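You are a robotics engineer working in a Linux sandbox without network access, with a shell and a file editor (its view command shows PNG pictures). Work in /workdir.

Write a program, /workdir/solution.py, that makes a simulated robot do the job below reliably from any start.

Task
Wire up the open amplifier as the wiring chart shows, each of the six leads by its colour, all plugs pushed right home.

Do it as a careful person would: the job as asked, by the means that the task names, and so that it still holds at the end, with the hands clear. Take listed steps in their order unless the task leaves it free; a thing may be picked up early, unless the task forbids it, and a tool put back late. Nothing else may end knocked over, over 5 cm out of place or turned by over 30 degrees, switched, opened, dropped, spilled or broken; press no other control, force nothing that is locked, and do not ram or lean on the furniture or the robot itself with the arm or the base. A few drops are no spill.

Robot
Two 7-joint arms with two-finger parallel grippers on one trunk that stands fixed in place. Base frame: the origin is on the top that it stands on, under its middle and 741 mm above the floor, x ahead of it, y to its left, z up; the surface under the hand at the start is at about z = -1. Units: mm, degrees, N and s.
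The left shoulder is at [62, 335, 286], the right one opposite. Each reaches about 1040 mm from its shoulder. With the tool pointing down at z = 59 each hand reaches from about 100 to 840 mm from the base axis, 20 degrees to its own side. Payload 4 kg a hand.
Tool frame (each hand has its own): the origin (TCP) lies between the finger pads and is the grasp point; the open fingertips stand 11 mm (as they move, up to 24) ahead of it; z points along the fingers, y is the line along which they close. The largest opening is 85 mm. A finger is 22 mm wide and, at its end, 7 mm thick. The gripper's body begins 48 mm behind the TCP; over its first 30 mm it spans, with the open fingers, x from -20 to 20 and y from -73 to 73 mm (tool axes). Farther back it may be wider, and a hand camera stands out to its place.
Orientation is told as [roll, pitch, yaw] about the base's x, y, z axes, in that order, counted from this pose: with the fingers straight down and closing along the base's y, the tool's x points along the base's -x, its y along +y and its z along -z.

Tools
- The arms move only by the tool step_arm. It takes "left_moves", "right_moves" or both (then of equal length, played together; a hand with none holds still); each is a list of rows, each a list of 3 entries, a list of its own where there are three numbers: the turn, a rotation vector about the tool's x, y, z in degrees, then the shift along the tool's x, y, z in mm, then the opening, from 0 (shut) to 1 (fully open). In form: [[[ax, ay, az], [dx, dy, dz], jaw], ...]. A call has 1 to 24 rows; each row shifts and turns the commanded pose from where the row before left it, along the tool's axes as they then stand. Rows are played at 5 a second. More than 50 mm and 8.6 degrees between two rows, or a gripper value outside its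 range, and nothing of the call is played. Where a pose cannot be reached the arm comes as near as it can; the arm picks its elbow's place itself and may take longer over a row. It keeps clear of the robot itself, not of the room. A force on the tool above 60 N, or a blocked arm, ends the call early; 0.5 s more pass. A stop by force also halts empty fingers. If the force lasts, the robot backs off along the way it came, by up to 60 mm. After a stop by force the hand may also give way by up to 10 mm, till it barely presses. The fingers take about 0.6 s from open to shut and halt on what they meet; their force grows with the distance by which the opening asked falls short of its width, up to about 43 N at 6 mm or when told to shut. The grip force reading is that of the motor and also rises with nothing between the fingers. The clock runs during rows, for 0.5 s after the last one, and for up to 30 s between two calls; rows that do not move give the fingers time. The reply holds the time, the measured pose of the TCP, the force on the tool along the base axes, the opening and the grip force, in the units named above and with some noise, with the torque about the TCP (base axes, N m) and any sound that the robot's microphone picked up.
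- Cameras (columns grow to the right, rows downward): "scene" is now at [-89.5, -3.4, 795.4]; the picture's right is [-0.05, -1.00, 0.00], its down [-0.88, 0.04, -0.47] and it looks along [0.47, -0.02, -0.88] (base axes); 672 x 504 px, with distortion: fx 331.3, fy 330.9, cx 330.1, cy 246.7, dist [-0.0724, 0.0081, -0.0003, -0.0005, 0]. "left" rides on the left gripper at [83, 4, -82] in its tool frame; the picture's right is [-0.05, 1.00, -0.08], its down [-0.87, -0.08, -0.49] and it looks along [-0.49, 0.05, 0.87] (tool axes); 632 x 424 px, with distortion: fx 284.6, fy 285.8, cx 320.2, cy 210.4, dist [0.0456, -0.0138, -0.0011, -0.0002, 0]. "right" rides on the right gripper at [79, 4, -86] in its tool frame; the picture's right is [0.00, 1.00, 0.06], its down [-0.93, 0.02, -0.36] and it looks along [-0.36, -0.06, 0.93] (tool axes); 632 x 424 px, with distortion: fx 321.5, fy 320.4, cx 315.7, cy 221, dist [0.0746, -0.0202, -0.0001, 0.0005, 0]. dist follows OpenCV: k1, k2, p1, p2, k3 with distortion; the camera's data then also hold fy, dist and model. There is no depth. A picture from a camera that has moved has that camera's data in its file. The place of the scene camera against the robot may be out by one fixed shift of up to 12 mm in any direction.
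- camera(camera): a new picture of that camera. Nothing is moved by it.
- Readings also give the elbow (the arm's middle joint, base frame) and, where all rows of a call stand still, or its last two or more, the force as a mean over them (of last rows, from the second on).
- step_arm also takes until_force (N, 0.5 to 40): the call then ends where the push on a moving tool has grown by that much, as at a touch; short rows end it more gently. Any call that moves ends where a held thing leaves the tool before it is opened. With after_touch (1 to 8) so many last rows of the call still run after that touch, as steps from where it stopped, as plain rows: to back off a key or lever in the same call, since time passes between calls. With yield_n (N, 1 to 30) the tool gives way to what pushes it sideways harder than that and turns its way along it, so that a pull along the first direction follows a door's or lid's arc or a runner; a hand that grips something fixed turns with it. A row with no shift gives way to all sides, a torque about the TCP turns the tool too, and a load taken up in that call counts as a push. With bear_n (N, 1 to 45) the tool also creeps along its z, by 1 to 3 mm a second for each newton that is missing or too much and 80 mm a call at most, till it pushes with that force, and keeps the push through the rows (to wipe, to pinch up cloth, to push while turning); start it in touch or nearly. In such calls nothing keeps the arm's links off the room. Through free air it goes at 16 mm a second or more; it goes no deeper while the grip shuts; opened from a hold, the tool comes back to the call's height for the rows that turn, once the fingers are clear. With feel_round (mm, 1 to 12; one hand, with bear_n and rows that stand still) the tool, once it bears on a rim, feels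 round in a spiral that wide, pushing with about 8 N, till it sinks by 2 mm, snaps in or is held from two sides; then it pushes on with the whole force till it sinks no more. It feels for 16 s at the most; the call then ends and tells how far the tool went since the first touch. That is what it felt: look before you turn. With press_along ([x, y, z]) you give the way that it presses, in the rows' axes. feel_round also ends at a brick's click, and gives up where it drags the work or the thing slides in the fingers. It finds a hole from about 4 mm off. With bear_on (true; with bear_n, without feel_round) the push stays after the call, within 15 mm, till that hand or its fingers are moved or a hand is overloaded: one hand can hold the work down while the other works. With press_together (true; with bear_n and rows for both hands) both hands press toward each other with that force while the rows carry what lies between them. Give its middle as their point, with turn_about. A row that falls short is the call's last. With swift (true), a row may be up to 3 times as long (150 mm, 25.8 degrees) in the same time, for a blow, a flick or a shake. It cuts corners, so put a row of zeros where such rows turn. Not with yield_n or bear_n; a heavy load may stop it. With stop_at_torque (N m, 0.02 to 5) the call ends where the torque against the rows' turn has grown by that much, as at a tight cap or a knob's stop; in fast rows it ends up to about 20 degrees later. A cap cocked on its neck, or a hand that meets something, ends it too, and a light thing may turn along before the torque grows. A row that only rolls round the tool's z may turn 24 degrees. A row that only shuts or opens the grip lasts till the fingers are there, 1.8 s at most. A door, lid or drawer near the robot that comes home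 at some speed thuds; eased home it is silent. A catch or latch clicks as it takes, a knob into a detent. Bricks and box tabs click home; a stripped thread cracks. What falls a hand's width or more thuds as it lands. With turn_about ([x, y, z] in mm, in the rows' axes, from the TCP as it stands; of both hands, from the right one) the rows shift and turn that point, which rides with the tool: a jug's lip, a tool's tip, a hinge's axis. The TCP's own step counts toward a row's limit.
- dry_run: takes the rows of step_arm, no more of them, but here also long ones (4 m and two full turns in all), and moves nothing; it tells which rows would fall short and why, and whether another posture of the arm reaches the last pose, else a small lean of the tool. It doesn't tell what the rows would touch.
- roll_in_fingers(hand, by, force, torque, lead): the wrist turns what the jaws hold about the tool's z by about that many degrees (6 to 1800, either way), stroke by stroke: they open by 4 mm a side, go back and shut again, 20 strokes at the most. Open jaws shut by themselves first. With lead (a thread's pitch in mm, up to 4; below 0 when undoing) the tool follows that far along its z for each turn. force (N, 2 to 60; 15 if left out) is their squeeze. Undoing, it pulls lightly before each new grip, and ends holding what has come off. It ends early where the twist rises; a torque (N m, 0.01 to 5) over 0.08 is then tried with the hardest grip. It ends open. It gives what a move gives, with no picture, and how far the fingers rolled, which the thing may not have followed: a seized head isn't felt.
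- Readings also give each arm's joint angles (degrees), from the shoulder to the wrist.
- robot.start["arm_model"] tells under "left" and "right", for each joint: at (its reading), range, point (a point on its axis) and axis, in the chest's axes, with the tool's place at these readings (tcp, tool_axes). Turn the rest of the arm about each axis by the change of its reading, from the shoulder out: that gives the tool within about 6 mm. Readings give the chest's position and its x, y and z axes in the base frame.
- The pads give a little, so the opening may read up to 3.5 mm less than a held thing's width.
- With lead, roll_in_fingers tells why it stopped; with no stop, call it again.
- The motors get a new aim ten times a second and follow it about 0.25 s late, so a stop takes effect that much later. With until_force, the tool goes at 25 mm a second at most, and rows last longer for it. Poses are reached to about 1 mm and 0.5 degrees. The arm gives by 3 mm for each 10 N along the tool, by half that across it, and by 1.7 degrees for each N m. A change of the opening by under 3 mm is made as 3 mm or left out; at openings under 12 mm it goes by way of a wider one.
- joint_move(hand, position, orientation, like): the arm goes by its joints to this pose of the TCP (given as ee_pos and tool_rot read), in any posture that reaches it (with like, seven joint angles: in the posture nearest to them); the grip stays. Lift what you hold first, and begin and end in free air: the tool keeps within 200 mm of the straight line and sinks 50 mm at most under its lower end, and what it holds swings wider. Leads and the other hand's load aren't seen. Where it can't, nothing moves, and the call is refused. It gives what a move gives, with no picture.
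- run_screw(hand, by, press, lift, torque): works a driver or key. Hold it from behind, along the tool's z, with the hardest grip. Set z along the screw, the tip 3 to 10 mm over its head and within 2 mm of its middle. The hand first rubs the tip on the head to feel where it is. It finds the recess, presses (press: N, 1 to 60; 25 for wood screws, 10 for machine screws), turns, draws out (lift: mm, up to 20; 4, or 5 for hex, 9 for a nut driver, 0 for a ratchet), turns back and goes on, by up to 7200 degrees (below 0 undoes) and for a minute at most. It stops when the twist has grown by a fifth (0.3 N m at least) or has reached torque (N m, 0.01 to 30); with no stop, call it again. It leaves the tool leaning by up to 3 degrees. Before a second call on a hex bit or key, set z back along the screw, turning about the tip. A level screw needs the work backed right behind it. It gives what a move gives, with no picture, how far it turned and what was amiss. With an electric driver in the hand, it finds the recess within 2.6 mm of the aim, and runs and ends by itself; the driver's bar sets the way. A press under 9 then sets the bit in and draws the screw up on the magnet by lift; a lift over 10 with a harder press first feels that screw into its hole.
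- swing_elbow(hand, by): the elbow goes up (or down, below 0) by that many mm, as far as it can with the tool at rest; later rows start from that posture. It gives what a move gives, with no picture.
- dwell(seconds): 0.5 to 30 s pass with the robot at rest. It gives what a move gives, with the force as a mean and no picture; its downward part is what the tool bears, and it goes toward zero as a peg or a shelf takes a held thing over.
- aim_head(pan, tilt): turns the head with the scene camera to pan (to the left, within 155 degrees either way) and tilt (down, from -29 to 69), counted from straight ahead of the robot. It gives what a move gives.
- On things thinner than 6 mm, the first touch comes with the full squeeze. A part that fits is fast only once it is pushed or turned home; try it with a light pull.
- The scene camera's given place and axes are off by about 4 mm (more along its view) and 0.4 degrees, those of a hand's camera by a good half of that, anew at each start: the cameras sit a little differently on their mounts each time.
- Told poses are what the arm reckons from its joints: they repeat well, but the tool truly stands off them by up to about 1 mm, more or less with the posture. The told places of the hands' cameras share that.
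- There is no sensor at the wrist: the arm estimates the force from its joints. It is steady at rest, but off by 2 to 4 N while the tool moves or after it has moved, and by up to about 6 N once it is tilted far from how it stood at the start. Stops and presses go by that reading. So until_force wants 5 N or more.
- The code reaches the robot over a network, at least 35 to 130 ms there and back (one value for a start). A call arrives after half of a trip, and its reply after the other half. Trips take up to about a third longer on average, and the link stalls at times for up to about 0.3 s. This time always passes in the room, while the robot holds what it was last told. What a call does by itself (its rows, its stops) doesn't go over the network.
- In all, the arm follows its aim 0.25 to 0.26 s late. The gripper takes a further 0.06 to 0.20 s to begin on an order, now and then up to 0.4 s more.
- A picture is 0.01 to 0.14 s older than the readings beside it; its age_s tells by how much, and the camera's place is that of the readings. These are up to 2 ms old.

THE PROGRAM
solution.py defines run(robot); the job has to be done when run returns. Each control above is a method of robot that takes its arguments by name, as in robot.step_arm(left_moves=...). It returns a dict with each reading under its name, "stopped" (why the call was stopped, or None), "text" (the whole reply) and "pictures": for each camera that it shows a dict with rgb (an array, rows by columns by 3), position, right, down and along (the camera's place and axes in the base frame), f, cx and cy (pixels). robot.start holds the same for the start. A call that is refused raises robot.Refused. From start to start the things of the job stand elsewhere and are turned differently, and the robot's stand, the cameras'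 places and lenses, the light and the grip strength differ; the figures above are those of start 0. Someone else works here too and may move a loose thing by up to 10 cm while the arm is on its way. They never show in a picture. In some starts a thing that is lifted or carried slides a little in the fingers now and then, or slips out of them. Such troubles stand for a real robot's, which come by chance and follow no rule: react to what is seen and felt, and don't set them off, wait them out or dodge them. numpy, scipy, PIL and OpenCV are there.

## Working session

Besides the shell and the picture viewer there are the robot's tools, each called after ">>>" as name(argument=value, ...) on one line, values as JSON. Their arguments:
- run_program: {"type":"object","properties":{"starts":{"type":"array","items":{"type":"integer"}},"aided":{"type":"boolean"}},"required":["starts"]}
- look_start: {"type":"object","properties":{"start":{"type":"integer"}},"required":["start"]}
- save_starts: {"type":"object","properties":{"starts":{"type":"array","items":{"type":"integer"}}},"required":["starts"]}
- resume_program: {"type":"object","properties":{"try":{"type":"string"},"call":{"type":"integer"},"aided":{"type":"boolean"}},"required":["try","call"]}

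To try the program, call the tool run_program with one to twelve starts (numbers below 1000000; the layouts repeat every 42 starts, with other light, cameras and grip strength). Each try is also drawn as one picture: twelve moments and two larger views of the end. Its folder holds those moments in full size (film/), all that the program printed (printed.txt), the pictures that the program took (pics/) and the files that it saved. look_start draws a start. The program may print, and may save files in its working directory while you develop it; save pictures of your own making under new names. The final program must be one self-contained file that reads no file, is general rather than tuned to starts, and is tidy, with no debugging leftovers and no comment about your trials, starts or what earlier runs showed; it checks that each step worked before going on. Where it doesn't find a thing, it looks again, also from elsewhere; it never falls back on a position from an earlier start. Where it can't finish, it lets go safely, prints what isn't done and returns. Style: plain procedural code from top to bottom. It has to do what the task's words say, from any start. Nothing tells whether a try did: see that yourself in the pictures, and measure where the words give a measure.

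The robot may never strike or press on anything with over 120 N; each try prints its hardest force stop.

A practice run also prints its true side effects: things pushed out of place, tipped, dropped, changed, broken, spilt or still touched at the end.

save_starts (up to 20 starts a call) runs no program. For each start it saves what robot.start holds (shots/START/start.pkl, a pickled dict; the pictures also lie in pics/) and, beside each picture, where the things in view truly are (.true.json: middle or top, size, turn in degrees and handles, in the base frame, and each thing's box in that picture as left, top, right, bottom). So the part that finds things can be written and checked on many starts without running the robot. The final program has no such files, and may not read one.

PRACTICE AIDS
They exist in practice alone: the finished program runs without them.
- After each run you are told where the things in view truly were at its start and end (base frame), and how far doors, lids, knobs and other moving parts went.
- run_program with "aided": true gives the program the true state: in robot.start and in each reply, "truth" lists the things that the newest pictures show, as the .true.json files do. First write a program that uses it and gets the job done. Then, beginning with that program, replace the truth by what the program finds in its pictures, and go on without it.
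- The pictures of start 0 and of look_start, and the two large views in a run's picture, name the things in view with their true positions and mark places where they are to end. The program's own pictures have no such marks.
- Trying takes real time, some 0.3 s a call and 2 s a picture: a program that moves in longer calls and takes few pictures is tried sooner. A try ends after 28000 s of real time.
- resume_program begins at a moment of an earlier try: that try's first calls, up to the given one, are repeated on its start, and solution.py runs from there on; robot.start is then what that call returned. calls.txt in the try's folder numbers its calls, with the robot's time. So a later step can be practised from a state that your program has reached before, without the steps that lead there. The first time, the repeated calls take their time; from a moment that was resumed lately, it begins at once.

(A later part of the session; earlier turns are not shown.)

>>> run_program(starts=[0,1,2,3,4,5,6,7], aided=true)

```text
start 0: the program ran to its end; ended at 1300 s after 717 calls; force stops 0; side effects: none; picture: runs/017_start0/film.png
truly, at the start (base frame, mm): yellow lead middle [219.0, 217.0, 2.0]; yellow plug middle [190.0, 173.0, 5.0], turned 163.0 degrees; yellow plug middle [180.0, 138.0, 5.0], turned -49.0 degrees; red lead middle [103.0, -96.0, 1.0]; red plug middle [110.0, -8.0, 5.0], turned 142.0 degrees; red plug middle [99.0, -64.0, 5.0], turned -132.0 degrees; white lead middle [355.0, 295.0, 2.0]; white plug middle [391.0, 230.0, 5.0], turned 87.0 degrees; white plug middle [429.0, 251.0, 5.0], turned -138.0 degrees; green lead middle [308.0, -272.0, 2.0]; green plug middle [271.0, -236.0, 5.0], turned -37.0 degrees; green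 plug middle [341.0, -173.0, 5.0], turned 20.0 degrees; blue lead middle [500.0, 327.0, 2.0]; blue plug middle [449.0, 311.0, 5.0], turned -180.0 degrees; blue plug middle [476.0, 232.0, 5.0], turned 138.0 degrees; purple lead middle [379.0, -297.0, 2.0]
truly, at the end (base frame, mm): yellow lead middle [371.0, 113.0, 81.0]; yellow plug middle [387.0, 62.0, 56.0], turned -130.0 degrees; yellow plug middle [392.0, 123.0, 56.0], turned -142.0 degrees; red lead middle [343.0, 7.0, 74.0]; red plug middle [383.0, 10.0, 56.0], turned -63.0 degrees; red plug middle [324.0, -7.0, 56.0], turned 84.0 degrees; white lead middle [279.0, 110.0, 90.0]; white plug middle [305.0, 166.0, 53.0], turned 178.0 degrees; white plug middle [300.0, 101.0, 53.0], turned -36.0 degrees; green lead middle [314.0, 14.0, 117.0]; green plug middle [279.0, -3.0, 53.0], turned 44.0 degrees; green plug middle [296.0, 53.0, 53.0], turned -76.0 degrees; blue lead middle [333.0, -24.0, 120.0]; blue plug middle [379.0, -49.0, 56.0], turned 3.0 degrees; blue plug middle [288.0, -47.0, 56.0], turned 65.0 degrees; purple lead middle [339.0, -88.0, 64.0]

start 1: the program ran to its end; ended at 1318 s after 708 calls; force stops 0; side effects: none; picture: runs/017_start1/film.png
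truly, at the start (base frame, mm): yellow lead middle [149.0, 197.0, -1.0]; yellow plug middle [151.0, 111.0, 3.0], turned 69.0 degrees; yellow plug middle [245.0, 175.0, 3.0], turned -120.0 degrees; red lead middle [255.0, -382.0, -1.0]; red plug middle [215.0, -304.0, 3.0], turned 3.0 degrees; red plug middle [278.0, -315.0, 3.0], turned -163.0 degrees; white lead middle [366.0, 278.0, -1.0]; white plug middle [370.0, 200.0, 3.0], turned 27.0 degrees; white plug middle [440.0, 222.0, 3.0], turned -139.0 degrees; green lead middle [383.0, -305.0, -1.0]; green plug middle [312.0, -285.0, 3.0], turned -158.0 degrees; green plug middle [323.0, -239.0, 3.0], turned 60.0 degrees; blue lead middle [542.0, 324.0, -1.0]; blue plug middle [476.0, 263.0, 3.0], turned -36.0 degrees; blue plug middle [581.0, 246.0, 3.0], turned -168.0 degrees; purple lead middle [497.0, -329.0, -1.0]
truly, at the end (base frame, mm): yellow lead middle [383.0, 65.0, 72.0]; yellow plug middle [400.0, 11.0, 56.0], turned -159.0 degrees; yellow plug middle [398.0, 75.0, 56.0], turned -131.0 degrees; red lead middle [372.0, -70.0, 69.0]; red plug middle [401.0, -43.0, 56.0], turned -116.0 degrees; red plug middle [341.0, -67.0, 57.0], turned -90.0 degrees; white lead middle [305.0, 91.0, 71.0]; white plug middle [302.0, 110.0, 56.0], turned 108.0 degrees; white plug middle [304.0, 42.0, 53.0], turned 67.0 degrees; green lead middle [338.0, -48.0, 94.0]; green plug middle [294.0, -68.0, 53.0], turned 66.0 degrees; green plug middle [305.0, -7.0, 53.0], turned -75.0 degrees; blue lead middle [352.0, -104.0, 68.0]; blue plug middle [308.0, -113.0, 56.0], turned 101.0 degrees; blue plug middle [402.0, -105.0, 56.0], turned 88.0 degrees; purple lead middle [350.0, -154.0, 126.0]

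start 2: the program ran to its end; ended at 1183 s after 648 calls; force stops 0; side effects: none; picture: runs/017_start2/film.png
truly, at the start (base frame, mm): yellow lead middle [372.0, 285.0, -4.0]; yellow plug middle [310.0, 256.0, 0.0], turned -34.0 degrees; yellow plug middle [333.0, 209.0, 0.0], turned 96.0 degrees; red lead middle [160.0, -196.0, -4.0]; red plug middle [101.0, -154.0, 0.0], turned -149.0 degrees; red plug middle [170.0, -105.0, 0.0], turned -7.0 degrees; white lead middle [405.0, 279.0, -1.0]; white plug middle [435.0, 203.0, 0.0], turned -1.0 degrees; white plug middle [416.0, 210.0, 0.0], turned 3.0 degrees; green lead middle [316.0, -320.0, -4.0]; green plug middle [308.0, -223.0, 0.0], turned 132.0 degrees; green plug middle [363.0, -280.0, 0.0], turned -172.0 degrees; blue lead middle [456.0, 307.0, -4.0]; blue plug middle [468.0, 223.0, 0.0], turned -172.0 degrees; blue plug middle [493.0, 249.0, 0.0], turned 14.0 degrees; purple lead middle [451.0, -335.0, -4.0]
truly, at the end (base frame, mm): yellow lead middle [344.0, 58.0, 93.0]; yellow plug middle [355.0, 2.0, 51.0], turned -96.0 degrees; yellow plug middle [352.0, 65.0, 51.0], turned -128.0 degrees; red lead middle [331.0, -74.0, 62.0]; red plug middle [300.0, -74.0, 51.0], turned 154.0 degrees; red plug middle [357.0, -50.0, 51.0], turned -173.0 degrees; white lead middle [229.0, 69.0, 67.0]; white plug middle [262.0, 31.0, 48.0], turned -11.0 degrees; white plug middle [259.0, 98.0, 49.0], turned 119.0 degrees; green lead middle [296.0, -55.0, 88.0]; green plug middle [254.0, -76.0, 49.0], turned 58.0 degrees; green plug middle [264.0, -17.0, 48.0], turned -89.0 degrees; blue lead middle [302.0, -82.0, 93.0]; blue plug middle [360.0, -110.0, 51.0], turned -128.0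 degrees; blue plug middle [268.0, -120.0, 51.0], turned -10.0 degrees; purple lead middle [302.0, -170.0, 117.0]

start 3: the program ran to its end; ended at 1976 s after 1007 calls; force stops 0; side effects: none; picture: runs/017_start3/film.png
truly, at the start (base frame, mm): yellow lead middle [87.0, 139.0, -6.0]; yellow plug middle [112.0, 54.0, -3.0], turned 40.0 degrees; yellow plug middle [156.0, 110.0, -3.0], turned 31.0 degrees; red lead middle [269.0, -293.0, -2.0]; red plug middle [202.0, -229.0, -3.0], turned 42.0 degrees; red plug middle [246.0, -243.0, -1.0], turned 20.0 degrees; white lead middle [259.0, 293.0, -6.0]; white plug middle [245.0, 232.0, -3.0], turned -129.0 degrees; white plug middle [327.0, 222.0, -3.0], turned 59.0 degrees; green lead middle [358.0, -297.0, -2.0]; green plug middle [344.0, -201.0, -3.0], turned 3.0 degrees; green plug middle [309.0, -296.0, -3.0], turned 34.0 degrees; blue lead middle [397.0, 332.0, -6.0]; blue plug middle [352.0, 262.0, -3.0], turned -16.0 degrees; blue plug middle [453.0, 271.0, -3.0], turned -128.0 degrees; purple lead middle [392.0, -281.0, -6.0]
truly, at the end (base frame, mm): yellow lead middle [339.0, 110.0, 55.0]; yellow plug middle [395.0, 207.0, 3.0], turned -170.0 degrees; yellow plug middle [343.0, 38.0, 47.0], turned 28.0 degrees; red lead middle [278.0, -22.0, 67.0]; red plug middle [337.0, -12.0, 47.0], turned 153.0 degrees; red plug middle [278.0, -27.0, 47.0], turned -140.0 degrees; white lead middle [238.0, 118.0, 70.0]; white plug middle [258.0, 80.0, 45.0], turned 130.0 degrees; white plug middle [266.0, 144.0, 45.0], turned 48.0 degrees; green lead middle [249.0, 18.0, 64.0]; green plug middle [252.0, 33.0, 47.0], turned 165.0 degrees; green plug middle [234.0, -21.0,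 45.0], turned -82.0 degrees; blue lead middle [267.0, -83.0, 79.0]; blue plug middle [241.0, -65.0, 47.0], turned -19.0 degrees; blue plug middle [330.0, -70.0, 47.0], turned 101.0 degrees; purple lead middle [277.0, -128.0, 67.0]
Not done: the yellow lead is not plugged into MAINS AC.

start 4: the program ran to its end; ended at 1337 s after 819 calls; force stops 0; side effects: none; picture: runs/017_start4/film.png
truly, at the start (base frame, mm): yellow lead middle [206.0, 319.0, -1.0]; yellow plug middle [124.0, 261.0, 3.0], turned -44.0 degrees; yellow plug middle [225.0, 251.0, 3.0], turned 133.0 degrees; red lead middle [143.0, -186.0, -1.0]; red plug middle [85.0, -126.0, 3.0], turned 173.0 degrees; red plug middle [177.0, -106.0, 3.0], turned 57.0 degrees; white lead middle [391.0, 288.0, -1.0]; white plug middle [344.0, 237.0, 3.0], turned 151.0 degrees; white plug middle [376.0, 203.0, 3.0], turned 0.0 degrees; green lead middle [337.0, -259.0, -1.0]; green plug middle [292.0, -203.0, 3.0], turned 111.0 degrees; green plug middle [346.0, -168.0, 3.0], turned 28.0 degrees; blue lead middle [446.0, 324.0, 1.0]; blue plug middle [417.0, 235.0, 3.0], turned -12.0 degrees; blue plug middle [510.0, 277.0, 3.0], turned 21.0 degrees; purple lead middle [428.0, -286.0, -1.0]
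truly, at the end (base frame, mm): yellow lead middle [377.0, 59.0, 66.0]; yellow plug middle [365.0, 41.0, 49.0], turned -81.0 degrees; yellow plug middle [367.0, 97.0, 49.0], turned -140.0 degrees; red lead middle [341.0, -1.0, 60.0]; red plug middle [310.0, -25.0, 49.0], turned 89.0 degrees; red plug middle [363.0, -7.0, 49.0], turned 114.0 degrees; white lead middle [317.0, 108.0, 86.0]; white plug middle [285.0, 134.0, 47.0], turned 80.0 degrees; white plug middle [283.0, 73.0, 47.0], turned -13.0 degrees; green lead middle [311.0, -11.0, 85.0]; green plug middle [281.0, 29.0, 47.0], turned -68.0 degrees; green plug middle [268.0, -23.0, 47.0], turned -176.0 degrees; blue lead middle [316.0, -72.0, 120.0]; blue plug middle [362.0, -62.0, 49.0], turned 90.0 degrees; blue plug middle [278.0, -64.0, 49.0], turned 71.0 degrees; purple lead middle [325.0, -128.0, 74.0]

start 5: the program ran to its end; ended at 1285 s after 755 calls; force stops 0; side effects: none; picture: runs/017_start5/film.png
truly, at the start (base frame, mm): yellow lead middle [142.0, 204.0, 1.0]; yellow plug middle [176.0, 114.0, 5.0], turned 30.0 degrees; yellow plug middle [204.0, 182.0, 5.0], turned -135.0 degrees; red lead middle [122.0, -188.0, 1.0]; red plug middle [168.0, -111.0, 5.0], turned 130.0 degrees; red plug middle [201.0, -184.0, 5.0], turned -50.0 degrees; white lead middle [308.0, 319.0, 1.0]; white plug middle [296.0, 240.0, 5.0], turned -148.0 degrees; white plug middle [353.0, 254.0, 4.0], turned 29.0 degrees; green lead middle [371.0, -295.0, 2.0]; green plug middle [328.0, -223.0, 4.0], turned 17.0 degrees; green plug middle [369.0, -217.0, 4.0], turned 20.0 degrees; blue lead middle [537.0, 348.0, 1.0]; blue plug middle [461.0, 303.0, 5.0], turned -38.0 degrees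; blue plug middle [543.0, 262.0, 5.0], turned 159.0 degrees; purple lead middle [427.0, -284.0, 2.0]
truly, at the end (base frame, mm): yellow lead middle [377.0, 85.0, 103.0]; yellow plug middle [409.0, 113.0, 56.0], turned -136.0 degrees; yellow plug middle [406.0, 50.0, 56.0], turned -41.0 degrees; red lead middle [347.0, 13.0, 97.0]; red plug middle [403.0, -3.0, 56.0], turned 159.0 degrees; red plug middle [343.0, -22.0, 56.0], turned 96.0 degrees; white lead middle [332.0, 120.0, 76.0]; white plug middle [319.0, 155.0, 54.0], turned 77.0 degrees; white plug middle [315.0, 88.0, 54.0], turned 75.0 degrees; green lead middle [341.0, -4.0, 95.0]; green plug middle [296.0, -19.0, 54.0], turned 13.0 degrees; green plug middle [312.0, 40.0, 54.0], turned -69.0 degrees; blue lead middle [336.0, -36.0, 100.0]; blue plug middle [399.0, -64.0, 56.0], turned -139.0 degrees; blue plug middle [306.0, -64.0, 56.0], turned -26.0 degrees; purple lead middle [345.0, -139.0, 107.0]

start 6: the program ran to its end; ended at 2285 s after 1397 calls; force stops 0; side effects: none; picture: runs/017_start6/film.png
truly, at the start (base frame, mm): yellow lead middle [180.0, 288.0, -7.0]; yellow plug middle [125.0, 229.0, -3.0], turned -25.0 degrees; yellow plug middle [197.0, 214.0, -3.0], turned -162.0 degrees; red lead middle [82.0, -178.0, -6.0]; red plug middle [101.0, -125.0, -3.0], turned -51.0 degrees; red plug middle [126.0, -105.0, -3.0], turned 153.0 degrees; white lead middle [285.0, 315.0, -7.0]; white plug middle [288.0, 239.0, -3.0], turned 144.0 degrees; white plug middle [326.0, 248.0, -3.0], turned 177.0 degrees; green lead middle [456.0, -250.0, -5.0]; green plug middle [390.0, -187.0, -3.0], turned 49.0 degrees; green plug middle [415.0, -257.0, -3.0],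 turned 41.0 degrees; blue lead middle [455.0, 303.0, -6.0]; blue plug middle [436.0, 221.0, -3.0], turned -23.0 degrees; blue plug middle [423.0, 261.0, -3.0], turned 176.0 degrees; purple lead middle [506.0, -208.0, -5.0]
truly, at the end (base frame, mm): yellow lead middle [409.0, 173.0, 43.0]; yellow plug middle [359.0, 125.0, 42.0], turned 160.0 degrees; yellow plug middle [405.0, 265.0, -3.0], turned 179.0 degrees; red lead middle [366.0, -11.0, 67.0]; red plug middle [321.0, -3.0, 42.0], turned 177.0 degrees; red plug middle [371.0, 23.0, 42.0], turned -123.0 degrees; white lead middle [257.0, 101.0, 53.0]; white plug middle [281.0, 88.0, 40.0], turned 25.0 degrees; white plug middle [274.0, 148.0, 40.0], turned -163.0 degrees; green lead middle [307.0, -29.0, 30.0]; green plug middle [265.0, 25.0, 24.0], turned -31.0 degrees; green plug middle [316.0, -45.0, 26.0], turned -129.0 degrees; blue lead middle [320.0, -48.0, 59.0]; blue plug middle [296.0, -45.0, 43.0], turned -11.0 degrees; blue plug middle [377.0, -31.0, 42.0], turned 71.0 degrees; purple lead middle [337.0, -70.0, 63.0]
Not done: the yellow lead is not plugged into SUPPLY AC.
Not done: the green lead is not plugged into TONE OUT.
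Not done: the green lead is not plugged into POWER IN.
Not done: the purple lead is not plugged into POWER B.
Not done: the purple lead is not plugged into SPEAKERS B.

start 7: the program ran to its end; ended at 1426 s after 779 calls; force stops 0; side effects: none; picture: runs/017_start7/film.png
truly, at the start (base frame, mm): yellow lead middle [11.0, 200.0, -7.0]; yellow plug middle [37.0, 110.0, -3.0], turned 160.0 degrees; yellow plug middle [79.0, 182.0, -3.0], turned 29.0 degrees; red lead middle [162.0, -323.0, -7.0]; red plug middle [139.0, -260.0, -3.0], turned 2.0 degrees; red plug middle [160.0, -239.0, -3.0], turned 19.0 degrees; white lead middle [233.0, 309.0, -7.0]; white plug middle [267.0, 215.0, -3.0], turned 38.0 degrees; white plug middle [293.0, 289.0, -3.0], turned 32.0 degrees; green lead middle [252.0, -309.0, -7.0]; green plug middle [231.0, -242.0, -3.0], turned -28.0 degrees; green plug middle [298.0, -229.0, -3.0], turned 93.0 degrees; blue lead middle [352.0, 384.0, -7.0]; blue plug middle [318.0, 299.0, -3.0], turned -7.0 degrees; blue plug middle [401.0, 324.0, -3.0], turned -168.0 degrees; purple lead middle [392.0, -346.0, -7.0]
truly, at the end (base frame, mm): yellow lead middle [323.0, 96.0, 26.0]; yellow plug middle [265.0, 137.0, 27.0], turned 171.0 degrees; yellow plug middle [359.0, 181.0, -3.0], turned -177.0 degrees; red lead middle [236.0, 8.0, 99.0]; red plug middle [220.0, -27.0, 47.0], turned -144.0 degrees; red plug middle [274.0, -3.0, 46.0], turned 16.0 degrees; white lead middle [152.0, 86.0, 77.0]; white plug middle [182.0, 72.0, 43.0], turned -29.0 degrees; white plug middle [178.0, 135.0, 43.0], turned -177.0 degrees; green lead middle [198.0, 8.0, 107.0]; green plug middle [177.0, -30.0, 43.0], turned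 -86.0 degrees; green plug middle [185.0, 26.0, 43.0], turned 83.0 degrees; blue lead middle [243.0, -49.0, 55.0]; blue plug middle [278.0, -60.0, 45.0], turned -39.0 degrees; blue plug middle [191.0, -71.0, 46.0], turned 3.0 degrees; purple lead middle [239.0, -102.0, 56.0]
Not done: the yellow lead is not plugged into MAINS AC.
Not done: the yellow lead is not plugged into SUPPLY AC.
```

```bash
cd /workdir && ls && wc -l src/*.py dev/*.py && cat src/00_head.py src/10_arm.py
```

```text
__pycache__
dev
pics
runs
shots
solution.py
src
src_v1
start0
   118 src/00_head.py
   235 src/10_arm.py
   150 src/20_move.py
   416 src/30_see.py
   232 src/40_plan.py
   402 src/50_job.py
    51 dev/base.py
    19 dev/cam.py
    76 dev/dbg.py
    14 dev/e1.py
    34 dev/e2.py
    22 dev/e3.py
    23 dev/e4.py
    16 dev/e5.py
    32 dev/feas.py
    63 dev/g1.py
    38 dev/kin.py
    89 dev/lib.py
    15 dev/mont.py
    18 dev/off.py
    15 dev/res.py
    18 dev/t1.py
    29 dev/t2.py
    19 dev/t3.py
    22 dev/t3b.py
    28 dev/t4.py
    30 dev/t5.py
    23 dev/t6.py
    22 dev/t7.py
    23 dev/x1.py
  2292 total
"""Wire up the open amplifier as its wiring chart shows.

The hand cameras survey the amplifier, read the chart and find the leads.  A plug that lies on the bench is taken with
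the hand leaning toward its cord, so that a quarter turn stands it upright over its socket; where that grip is out of
reach, the plug is first laid down in a better place.  A plug counts as home once its snap is heard and it bears firmly.
Lengths are in mm, joint angles and leans in degrees, other angles in radians.
"""
from types import SimpleNamespace

import cv2
import numpy as np
from scipy import ndimage
from scipy.optimize import least_squares, linear_sum_assignment
from scipy.spatial.transform import Rotation

HANDS = ("right", "left")
UP = np.array([0.0, 0.0, 1.0])
TOOL_DOWN = np.diag([-1.0, 1.0, -1.0])
FULL_GAP = 85.0
FINGERTIP = 23.5
PAD_HALF_WIDTH = 11.0
GRIP_DEPTH = 5.6

# The amplifier at its nominal size, from its middle: (toward its back, toward its left); heights are above the bench.
SOCKET_NAMES = ("PLAYER OUT", "TONE IN", "TONE OUT", "POWER IN", "POWER DC", "POWER A", "POWER B",
                "MAINS AC", "SUPPLY AC", "SUPPLY DC", "SPEAKERS A", "SPEAKERS B")
SOCKETS = np.array([(-60, 120), (-60, 56), (-60, 10), (-72, -46), (-28, -46), (-60, -88), (-60, -130),
                    (28, 85), (28, 25), (28, -25), (28, -83), (28, -127)], float)
JACK_SOCKETS = (0, 1, 2, 3)
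SOCKET_HEIGHT = 44.0
CASE_HALF = np.array([105.0, 160.0])
BOARDS = (((-95, -5, 90, 150), (50, 70, 135)), ((-95, -5, -15, 80), (35, 110, 60)),
          ((-95, -5, -150, -25), (140, 35, 35)), ((5, 95, 60, 150), (80, 80, 85)),
          ((5, 95, -50, 50), (130, 95, 35)), ((5, 95, -150, -60), (40, 42, 50)))
CASE_PARTS = (((-105, 105, -160, 160), 36), ((-117, -105, -140, -50), 27), ((37, 93, 84, 142), 65),
              ((63, 79, 31, 47), 51), ((63, 79, -47, -31), 51))
# The chart draws the amplifier to scale; this is its sheet in the same measure.
CHART_SHEET = (-110, 135, -175, 175)

# A plug at its nominal size.  Its place is the middle of the face that the pin stands on, its axis points along the pin.
PLUG_RADIUS = 6.4
PLUG_BODY = 25.0
PLUG_SLEEVE = 7.5
CORD_RADIUS = 1.5
CORD_LENGTH = 212.0
LOOP_HEIGHT = 160.0

# All that the program knows of the robot and the bench.
W = SimpleNamespace()


# ---------------------------------------------------------------- geometry

def unit(v):
    v = np.asarray(v, float)
    return v / np.maximum(np.linalg.norm(v, axis=-1, keepdims=True), 1e-9)


def norm(v):
    return np.linalg.norm(v, axis=-1)


def turn(axis, angle):
    """Rotation matrices about one axis by an array of angles."""
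    k = np.cross(np.eye(3), axis)
    angle = np.asarray(angle, float)[..., None, None]
    return np.eye(3) + np.sin(angle) * k + (1 - np.cos(angle)) * (k @ k)


def rotvec(R):
    return Rotation.from_matrix(R).as_rotvec()


def heading(angle):
    return np.stack([np.cos(angle), np.sin(angle), np.zeros(np.shape(angle))], -1)


def at_height(xy, z):
    xy = np.asarray(xy, float)[..., :2]
    return np.concatenate([xy, np.broadcast_to(z, xy.shape[:-1])[..., None]], -1)


def grid(*axes):
    return np.stack(np.meshgrid(*axes, indexing="ij"), -1).astype(float)


def in_box(xy, box, margin=0.0):
    return ((xy[..., 0] > box[0] - margin) & (xy[..., 0] < box[1] + margin)
            & (xy[..., 1] > box[2] - margin) & (xy[..., 1] < box[3] + margin))


def segment_distance(points, a, b):
    a, b = np.asarray(a, float), np.asarray(b, float)
    t = np.clip((points - a) @ (b - a) / max((b - a) @ (b - a), 1e-9), 0, 1)
    return norm(points - a - t[..., None] * (b - a))


def disc(radius):
    size = 2 * int(round(radius)) + 1
    return cv2.getStructuringElement(cv2.MORPH_ELLIPSE, (size, size))


def from_amp(xy, height):
    """Base-frame points of nominal places on the amplifier."""
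    return W.scale * at_height(xy, height) @ turn(UP, W.amp_yaw).T + at_height(W.amp_middle, W.bench)


def to_amp(points):
    return (np.asarray(points)[..., :2] - W.amp_middle) @ turn(UP, W.amp_yaw)[:2, :2] / W.scale


def socket_top(socket):
    return from_amp(SOCKETS[socket], SOCKET_HEIGHT)


def off_case(points):
    """How far points lie outside the amplifier's outline."""
    return W.scale * norm(np.maximum(np.abs(to_amp(points)) - CASE_HALF, 0))


# ---------------------------------------------------------------- the arms' kinematics

def arm_model(start, hand):
    told = start["arm_model"][hand]
    arm = SimpleNamespace(at=np.array(told["at"]), axes=unit(told["axis"]), tool=np.array(told["tool_axes"]).T,
                          points=np.vstack([told["point"], told["tcp"]]) + start["chest position"])
    arm.low, arm.high = np.array(told["range"]).T + [[7, 7, 7, 16, 7, 6, 7], [-7, -7, -7, -4, -7, -6, -7]]
    arm.signs = np.array([np.sign(arm.axes[i] @ (arm.points[i + 1] - arm.points[i])) for i in (0, 2, 4, 6)])
    upright, _, arm.upright_tool = forward(arm, np.zeros(7))
    arm.shoulder = np.array([upright[0, 0], upright[0, 1], upright[1, 2]])
    arm.lengths = np.diff(upright[1::2, 2])
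    return arm


def forward(arm, q):
    """Points on the seven joints and the TCP, the joints' axes and the tool's axes, for an array of postures."""
    q = np.asarray(q, float)
    R = np.broadcast_to(np.eye(3), q.shape[:-1] + (3, 3))
    points, axes = [np.broadcast_to(arm.points[0], q.shape[:-1] + (3,))], []
    for i in range(7):
        axes.append(R @ arm.axes[i])
        R = R @ turn(arm.axes[i], np.radians(q[..., i] - arm.at[i]))
        points.append(points[-1] + R @ (arm.points[i + 1] - arm.points[i]))
    return np.stack(points, -2), np.stack(axes, -2), R @ arm.tool


def inverse(arm, p, R, swing):
    """Postures for an array of poses, with the elbow swung by that angle from its highest place."""
    upper, fore, hand = arm.lengths
    wrist = p - hand * R[..., 2] - arm.shoulder
    reach = np.clip(norm(wrist), 120, upper + fore - 0.1)[..., None]
    out = unit(wrist)
    high = unit(UP - out * out[..., 2:])
    side = high * np.cos(swing) + np.cross(out, high) * np.sin(swing)
    along = (upper ** 2 + reach ** 2 - fore ** 2) / (2 * reach)
    elbow = along * out + np.sqrt(upper ** 2 - along ** 2) * side
    frame, q = np.eye(3), []
    for link in (elbow / upper, (reach * out - elbow) / fore, R[..., 2]):
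        local = np.einsum("...ji,...j->...i", frame, link)
        q += [np.arctan2(local[..., 1], local[..., 0]), np.arccos(np.clip(local[..., 2], -1, 1))]
        frame = frame @ turn(UP, q[-2]) @ turn([0.0, 1.0, 0.0], q[-1])
    rest = np.swapaxes(frame, -1, -2) @ R @ arm.upright_tool.T
    q = np.degrees(np.stack(q + [np.arctan2(rest[..., 1, 0], rest[..., 0, 0])], -1))
    q[..., ::2] *= arm.signs
    return q


def other(hand):
    return HANDS[1 - HANDS.index(hand)]


def joints(hand):
    return np.array(W.reading[hand + "_joint angles"])


def measured_pose(hand):
    R = Rotation.from_euler("xyz", W.reading[hand + "_tool_rot"], degrees=True).as_matrix() @ TOOL_DOWN
    return np.array(W.reading[hand + "_ee_pos"]), R


def rest_posture(hand):
    """Folded up beside the work."""
    return np.array([-12, -8, 0, 76, 0, 106, 120] if hand == "right" else [-35, -8, 0, 76, 0, 106, -120], float)


# ---------------------------------------------------------------- clearances

CELL = 2.0
MAP_CORNER = np.array([-300.0, -800.0])
MAP_XY = grid(np.arange(560), np.arange(950)) * CELL + MAP_CORNER
MAST = (((0, 0, 0), (0, 0, 50), 50), ((-80, 0, 100), (45, 0, 100), 36), ((0, 0, 100), (-140, 0, 800), 30),
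        ((-130, 0, 800), (-110, 0, 820), 80))
ROBOT_PARTS = (((-135, 79, -27, 27), 115), ((-150, 15, -27, 27), 800), ((-10, 118, 262, 398), 25),
               ((-10, 118, -398, -262), 25))


def cells(points):
    index = np.rint((np.asarray(points)[..., :2] - MAP_CORNER) / CELL).astype(int)
    return np.clip(index[..., 0], 0, MAP_XY.shape[0] - 1), np.clip(index[..., 1], 0, MAP_XY.shape[1] - 1)


def update_heights():
    """Maps of how high things stand above the bench: as they are, and widened for the hand and for the arm."""
    height = np.where(W.clutter, 40, 0).astype(np.float32)
    for foot, top in (((0, 0), 115), (W.arm["left"].shoulder[:2], 340), (W.arm["right"].shoulder[:2], 340)):
        height[norm(MAP_XY - foot) < 55] = top
    for box, top in ROBOT_PARTS:
        height = np.maximum(height, top * in_box(MAP_XY, box), dtype=np.float32)
    local = to_amp(MAP_XY)
    near = in_box(local, CASE_PARTS[0][0], 60)
    local, tops, loops = local[near], height[near], np.zeros(near.sum())
    for box, top in CASE_PARTS:
        tops[in_box(local, box)] = top * W.scale
    for socket, place in enumerate(SOCKETS):
        tops[np.abs(local - place).max(-1) < 9.5] = SOCKET_HEIGHT * W.scale
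        if socket in W.seated:
            tops[norm(local - place) < 7] = (SOCKET_HEIGHT + PLUG_BODY) * W.scale
            tops[norm(local - place) < 4] = (SOCKET_HEIGHT + PLUG_BODY + PLUG_SLEEVE + 2) * W.scale
            loops[norm(local - place) < 40] = LOOP_HEIGHT
    height[near] = tops
    behind, beside = np.moveaxis((MAP_XY - W.chart.foot) @ turn(UP, W.chart.yaw)[:2, :2], -1, 0)
    half_width = CHART_SHEET[3] * W.chart.scale + 4
    stands = (behind > -4) & ((np.abs(beside) < half_width) | (beside < -half_width - 200))
    height[stands] = np.minimum(10 + (behind[stands] + 4) / np.tan(W.chart.lean), 275)
    height[behind > 190] = 2000
    W.heights = [cv2.dilate(height, disc(reach / CELL)) for reach in (2, 8, 46)]
    W.loops = np.zeros_like(height)
    W.loops[near] = loops


def box_points(x, y, z, spacing):
    """Points on the faces of a box that is given by its three ranges."""
    axes = [np.linspace(a, b, max(2, int(np.ceil(abs(b - a) / spacing)) + 1)) for a, b in (x, y, z)]
    inner = np.zeros([len(a) for a in axes], bool)
    inner[1:-1, 1:-1, 1:-1] = True
    return grid(*axes)[~inner]


def hand_points(hand, gap):
    """Points on the two fingertips and on the rest of the hand, in the tool's frame."""
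    half = gap / 2
    tip = np.vstack([box_points((-11, 11), (half, half + 7), (18, FINGERTIP), 6),
                     box_points((-11, 11), (half, half + 12), (-11, 14), 8)])
    links = np.vstack([box_points((-16, 16), (half + 3, half + 24), (-34, -16), 16),
                       box_points((-19, 19), (7, 54 + half / 2), (-78, -50), 16)])
    x, y, z = W.camera_mount[hand]
    ring = grid(np.radians(np.arange(0, 360, 24)), (-98, -116, -134, -152, -175, -200)).reshape(-1, 2)
    body = [links, links * [1, -1, 1], 39 * heading(ring[:, 0]) + ring[:, 1:] * UP,
            box_points((-56, -40), (-16, 16), (-120, -77), 16), box_points((56, 72), (-46, 46), (-165, -128), 16),
            box_points((x - 10, x + 14), (y - 20, y + 20), (z - 22, z + 5), 14)]
    return np.vstack([tip, tip * [1, -1, 1]]), np.vstack(body)


def hand_clearance(hand, p, R, gap):
    """For an array of poses: the free height under the fingertips (the bare bench aside), under the rest of the hand,
    and over the loops of the leads that are plugged in."""
    tips, body = (p[:, None] + points @ np.swapaxes(R, 1, 2) - W.bench * UP for points in hand_points(hand, gap))
    under = W.heights[0][cells(tips)]
    whole = np.concatenate([tips[:, ::8], body], 1)
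    return ((tips[..., 2] - np.where(under > 0, under, -100)).min(1), (body[..., 2] - W.heights[1][cells(body)]).min(1),
            (whole[..., 2] - W.loops[cells(whole)]).min(1))


def arm_balls(points):
    """Middles and radii of balls along the arm, from the upper arm to the fingers."""
    links = ((1, 3, 0.5, 50), (1, 3, 0.75, 50), (1, 3, 1.0, 55), (3, 5, 0.25, 48), (3, 5, 0.5, 45), (3, 5, 0.75, 45),
             (5, 7, 0.0, 52), (5, 7, 0.2, 44), (5, 7, 0.38, 42), (5, 7, 0.55, 58), (5, 7, 0.78, 56), (5, 7, 1.0, 24))
    balls = np.stack([points[..., a, :] * (1 - t) + points[..., b, :] * t for a, b, t, _ in links], -2)
    return balls, np.array([link[3] for link in links])


def robot_gaps(hand, points, other_posture):
    """How far each ball of the arm is from the mast, from the other arm and from the arm's own base."""
    balls, radii = arm_balls(points)
    far = forward(W.arm[other(hand)], other_posture)[0]
    rods = MAST + ((far[0] * [1, 1, 0], far[1], 70), (far[1], far[3], 70), (far[3], far[5], 50), (far[5], far[7], 75))
    gaps = np.min([segment_distance(balls, a, b) - radius for a, b, radius in rods], 0)
    shoulder = W.arm[hand].shoulder
    gaps[..., 5:] = np.minimum(gaps[..., 5:], segment_distance(balls[..., 5:, :], shoulder * [1, 1, 0], shoulder) - 55)
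    return gaps - radii


def arm_clearance(hand, q, other_posture):
    """The least distance of the arm from the robot and from the room, for an array of postures."""
    points = forward(W.arm[hand], q)[0]
    balls, radii = arm_balls(points)
    above = (balls[..., 2] - W.bench - W.heights[2][cells(balls)] - 0.6 * radii)[..., :9]
    beside = balls[..., 1] - min(W.arm["right"].shoulder[1] - 110, W.amp_middle[1] - 650)
    return np.min([gaps.min(-1) for gaps in (robot_gaps(hand, points, other_posture), above, beside)], 0)


def postures(hand, p, R):
    """The best posture for each pose and its cost, which is infinite where there is no clear one."""
    arm = W.arm[hand]
    best, least = np.zeros((len(p), 7)), np.full(len(p), np.inf)
    for swing in (0.0, 0.35, -0.35, 0.7, -0.7):
        todo = np.flatnonzero(least > 2 * abs(swing) + 0.3)
        q = inverse(arm, p[todo], R[todo], swing)
        room = np.minimum(q - arm.low, arm.high - q).min(-1)
        todo, q, room = todo[room > 0], q[room > 0], room[room > 0]
        clear = arm_clearance(hand, q, rest_posture(other(hand)))
        cost = (2 * abs(swing) + 2 * np.maximum(1 - room / 12, 0) + 2 * np.maximum(1 - clear / 40, 0)
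                + 2 * np.maximum(1 - q[:, 5] / 20, 0) + np.where(clear > 8, 0, np.inf))
        better = cost < least[todo]
        best[todo[better]], least[todo[better]] = q[better], cost[better]
    return best, least


def stand_off(p, R):
    """Where the hand comes from, and goes back to, when it works at a pose."""
    return p - 40 * R[..., 2] + 30 * UP


def rate_poses(hand, p, R, gap):
    """Postures and costs of poses at the work: the arm reaches them from their stand-offs, and the hand is clear."""
    q, cost = postures(hand, p, R)
    for ok in np.array_split(np.flatnonzero(np.isfinite(cost)), 1 + len(p) // 2000):
        tips, body, loops = hand_clearance(hand, p[ok], R[ok], gap)
        cost[ok] += np.where((tips > 0) & (body > 3), 2 * np.maximum(1 - body / 18, 0) - np.minimum(loops, 0) / 35, np.inf)
        ok = ok[np.isfinite(cost[ok])]
        back = stand_off(p[ok], R[ok])
        back_q, back_cost = postures(hand, back, R[ok])
        clear = (np.abs(back_q - q[ok]).max(-1) < 100) & (np.minimum(*hand_clearance(hand, back, R[ok], gap)[:2]) > 0)
        cost[ok] += np.where(clear, 0.3 * back_cost, np.inf)
    return q, cost


def grip_pose(point, axis, side, lean, flip=1.0):
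    """Tool poses that pinch a rod at a point with the corners of the pads.

    The hand stands on the given side of the rod and leans back from square by the given angle, away from where the
    axis points.  With flip = 1 its camera is on the side that the axis points to.
    """
    lean = np.radians(np.asarray(lean, float))[..., None]
    z = np.sin(lean) * axis - np.cos(lean) * side
    across = np.cos(lean) * axis + np.sin(lean) * side
    x = np.asarray(flip)[..., None] * across
    slant = np.maximum(np.abs(lean), 1e-3)
    chord_middle = (np.minimum(GRIP_DEPTH / np.tan(slant), 2 * PAD_HALF_WIDTH) - GRIP_DEPTH * np.tan(slant)) / 2
    way = np.where(lean < 0, -1, 1)
    corner = point - way * chord_middle * axis - GRIP_DEPTH * side
    return corner + way * PAD_HALF_WIDTH * across - FINGERTIP * z, np.stack([x, np.cross(z, x), z], -1)


def tip_height(p, R):
    return p[..., 2] + FINGERTIP * R[..., 2, 2] - PAD_HALF_WIDTH * np.abs(R[..., 2, 0]) - W.bench


def pick_pose(point, axis, lean, flip=1.0):
    """Tool poses that pinch a lead from above, as deeply as the bench allows."""
    side = unit(UP - axis * axis[..., 2:])
    p, R = grip_pose(point, axis, side, lean, flip)
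    return p + np.maximum(0.8 - tip_height(p, R), 0)[..., None] * side / side[..., 2:], R
```

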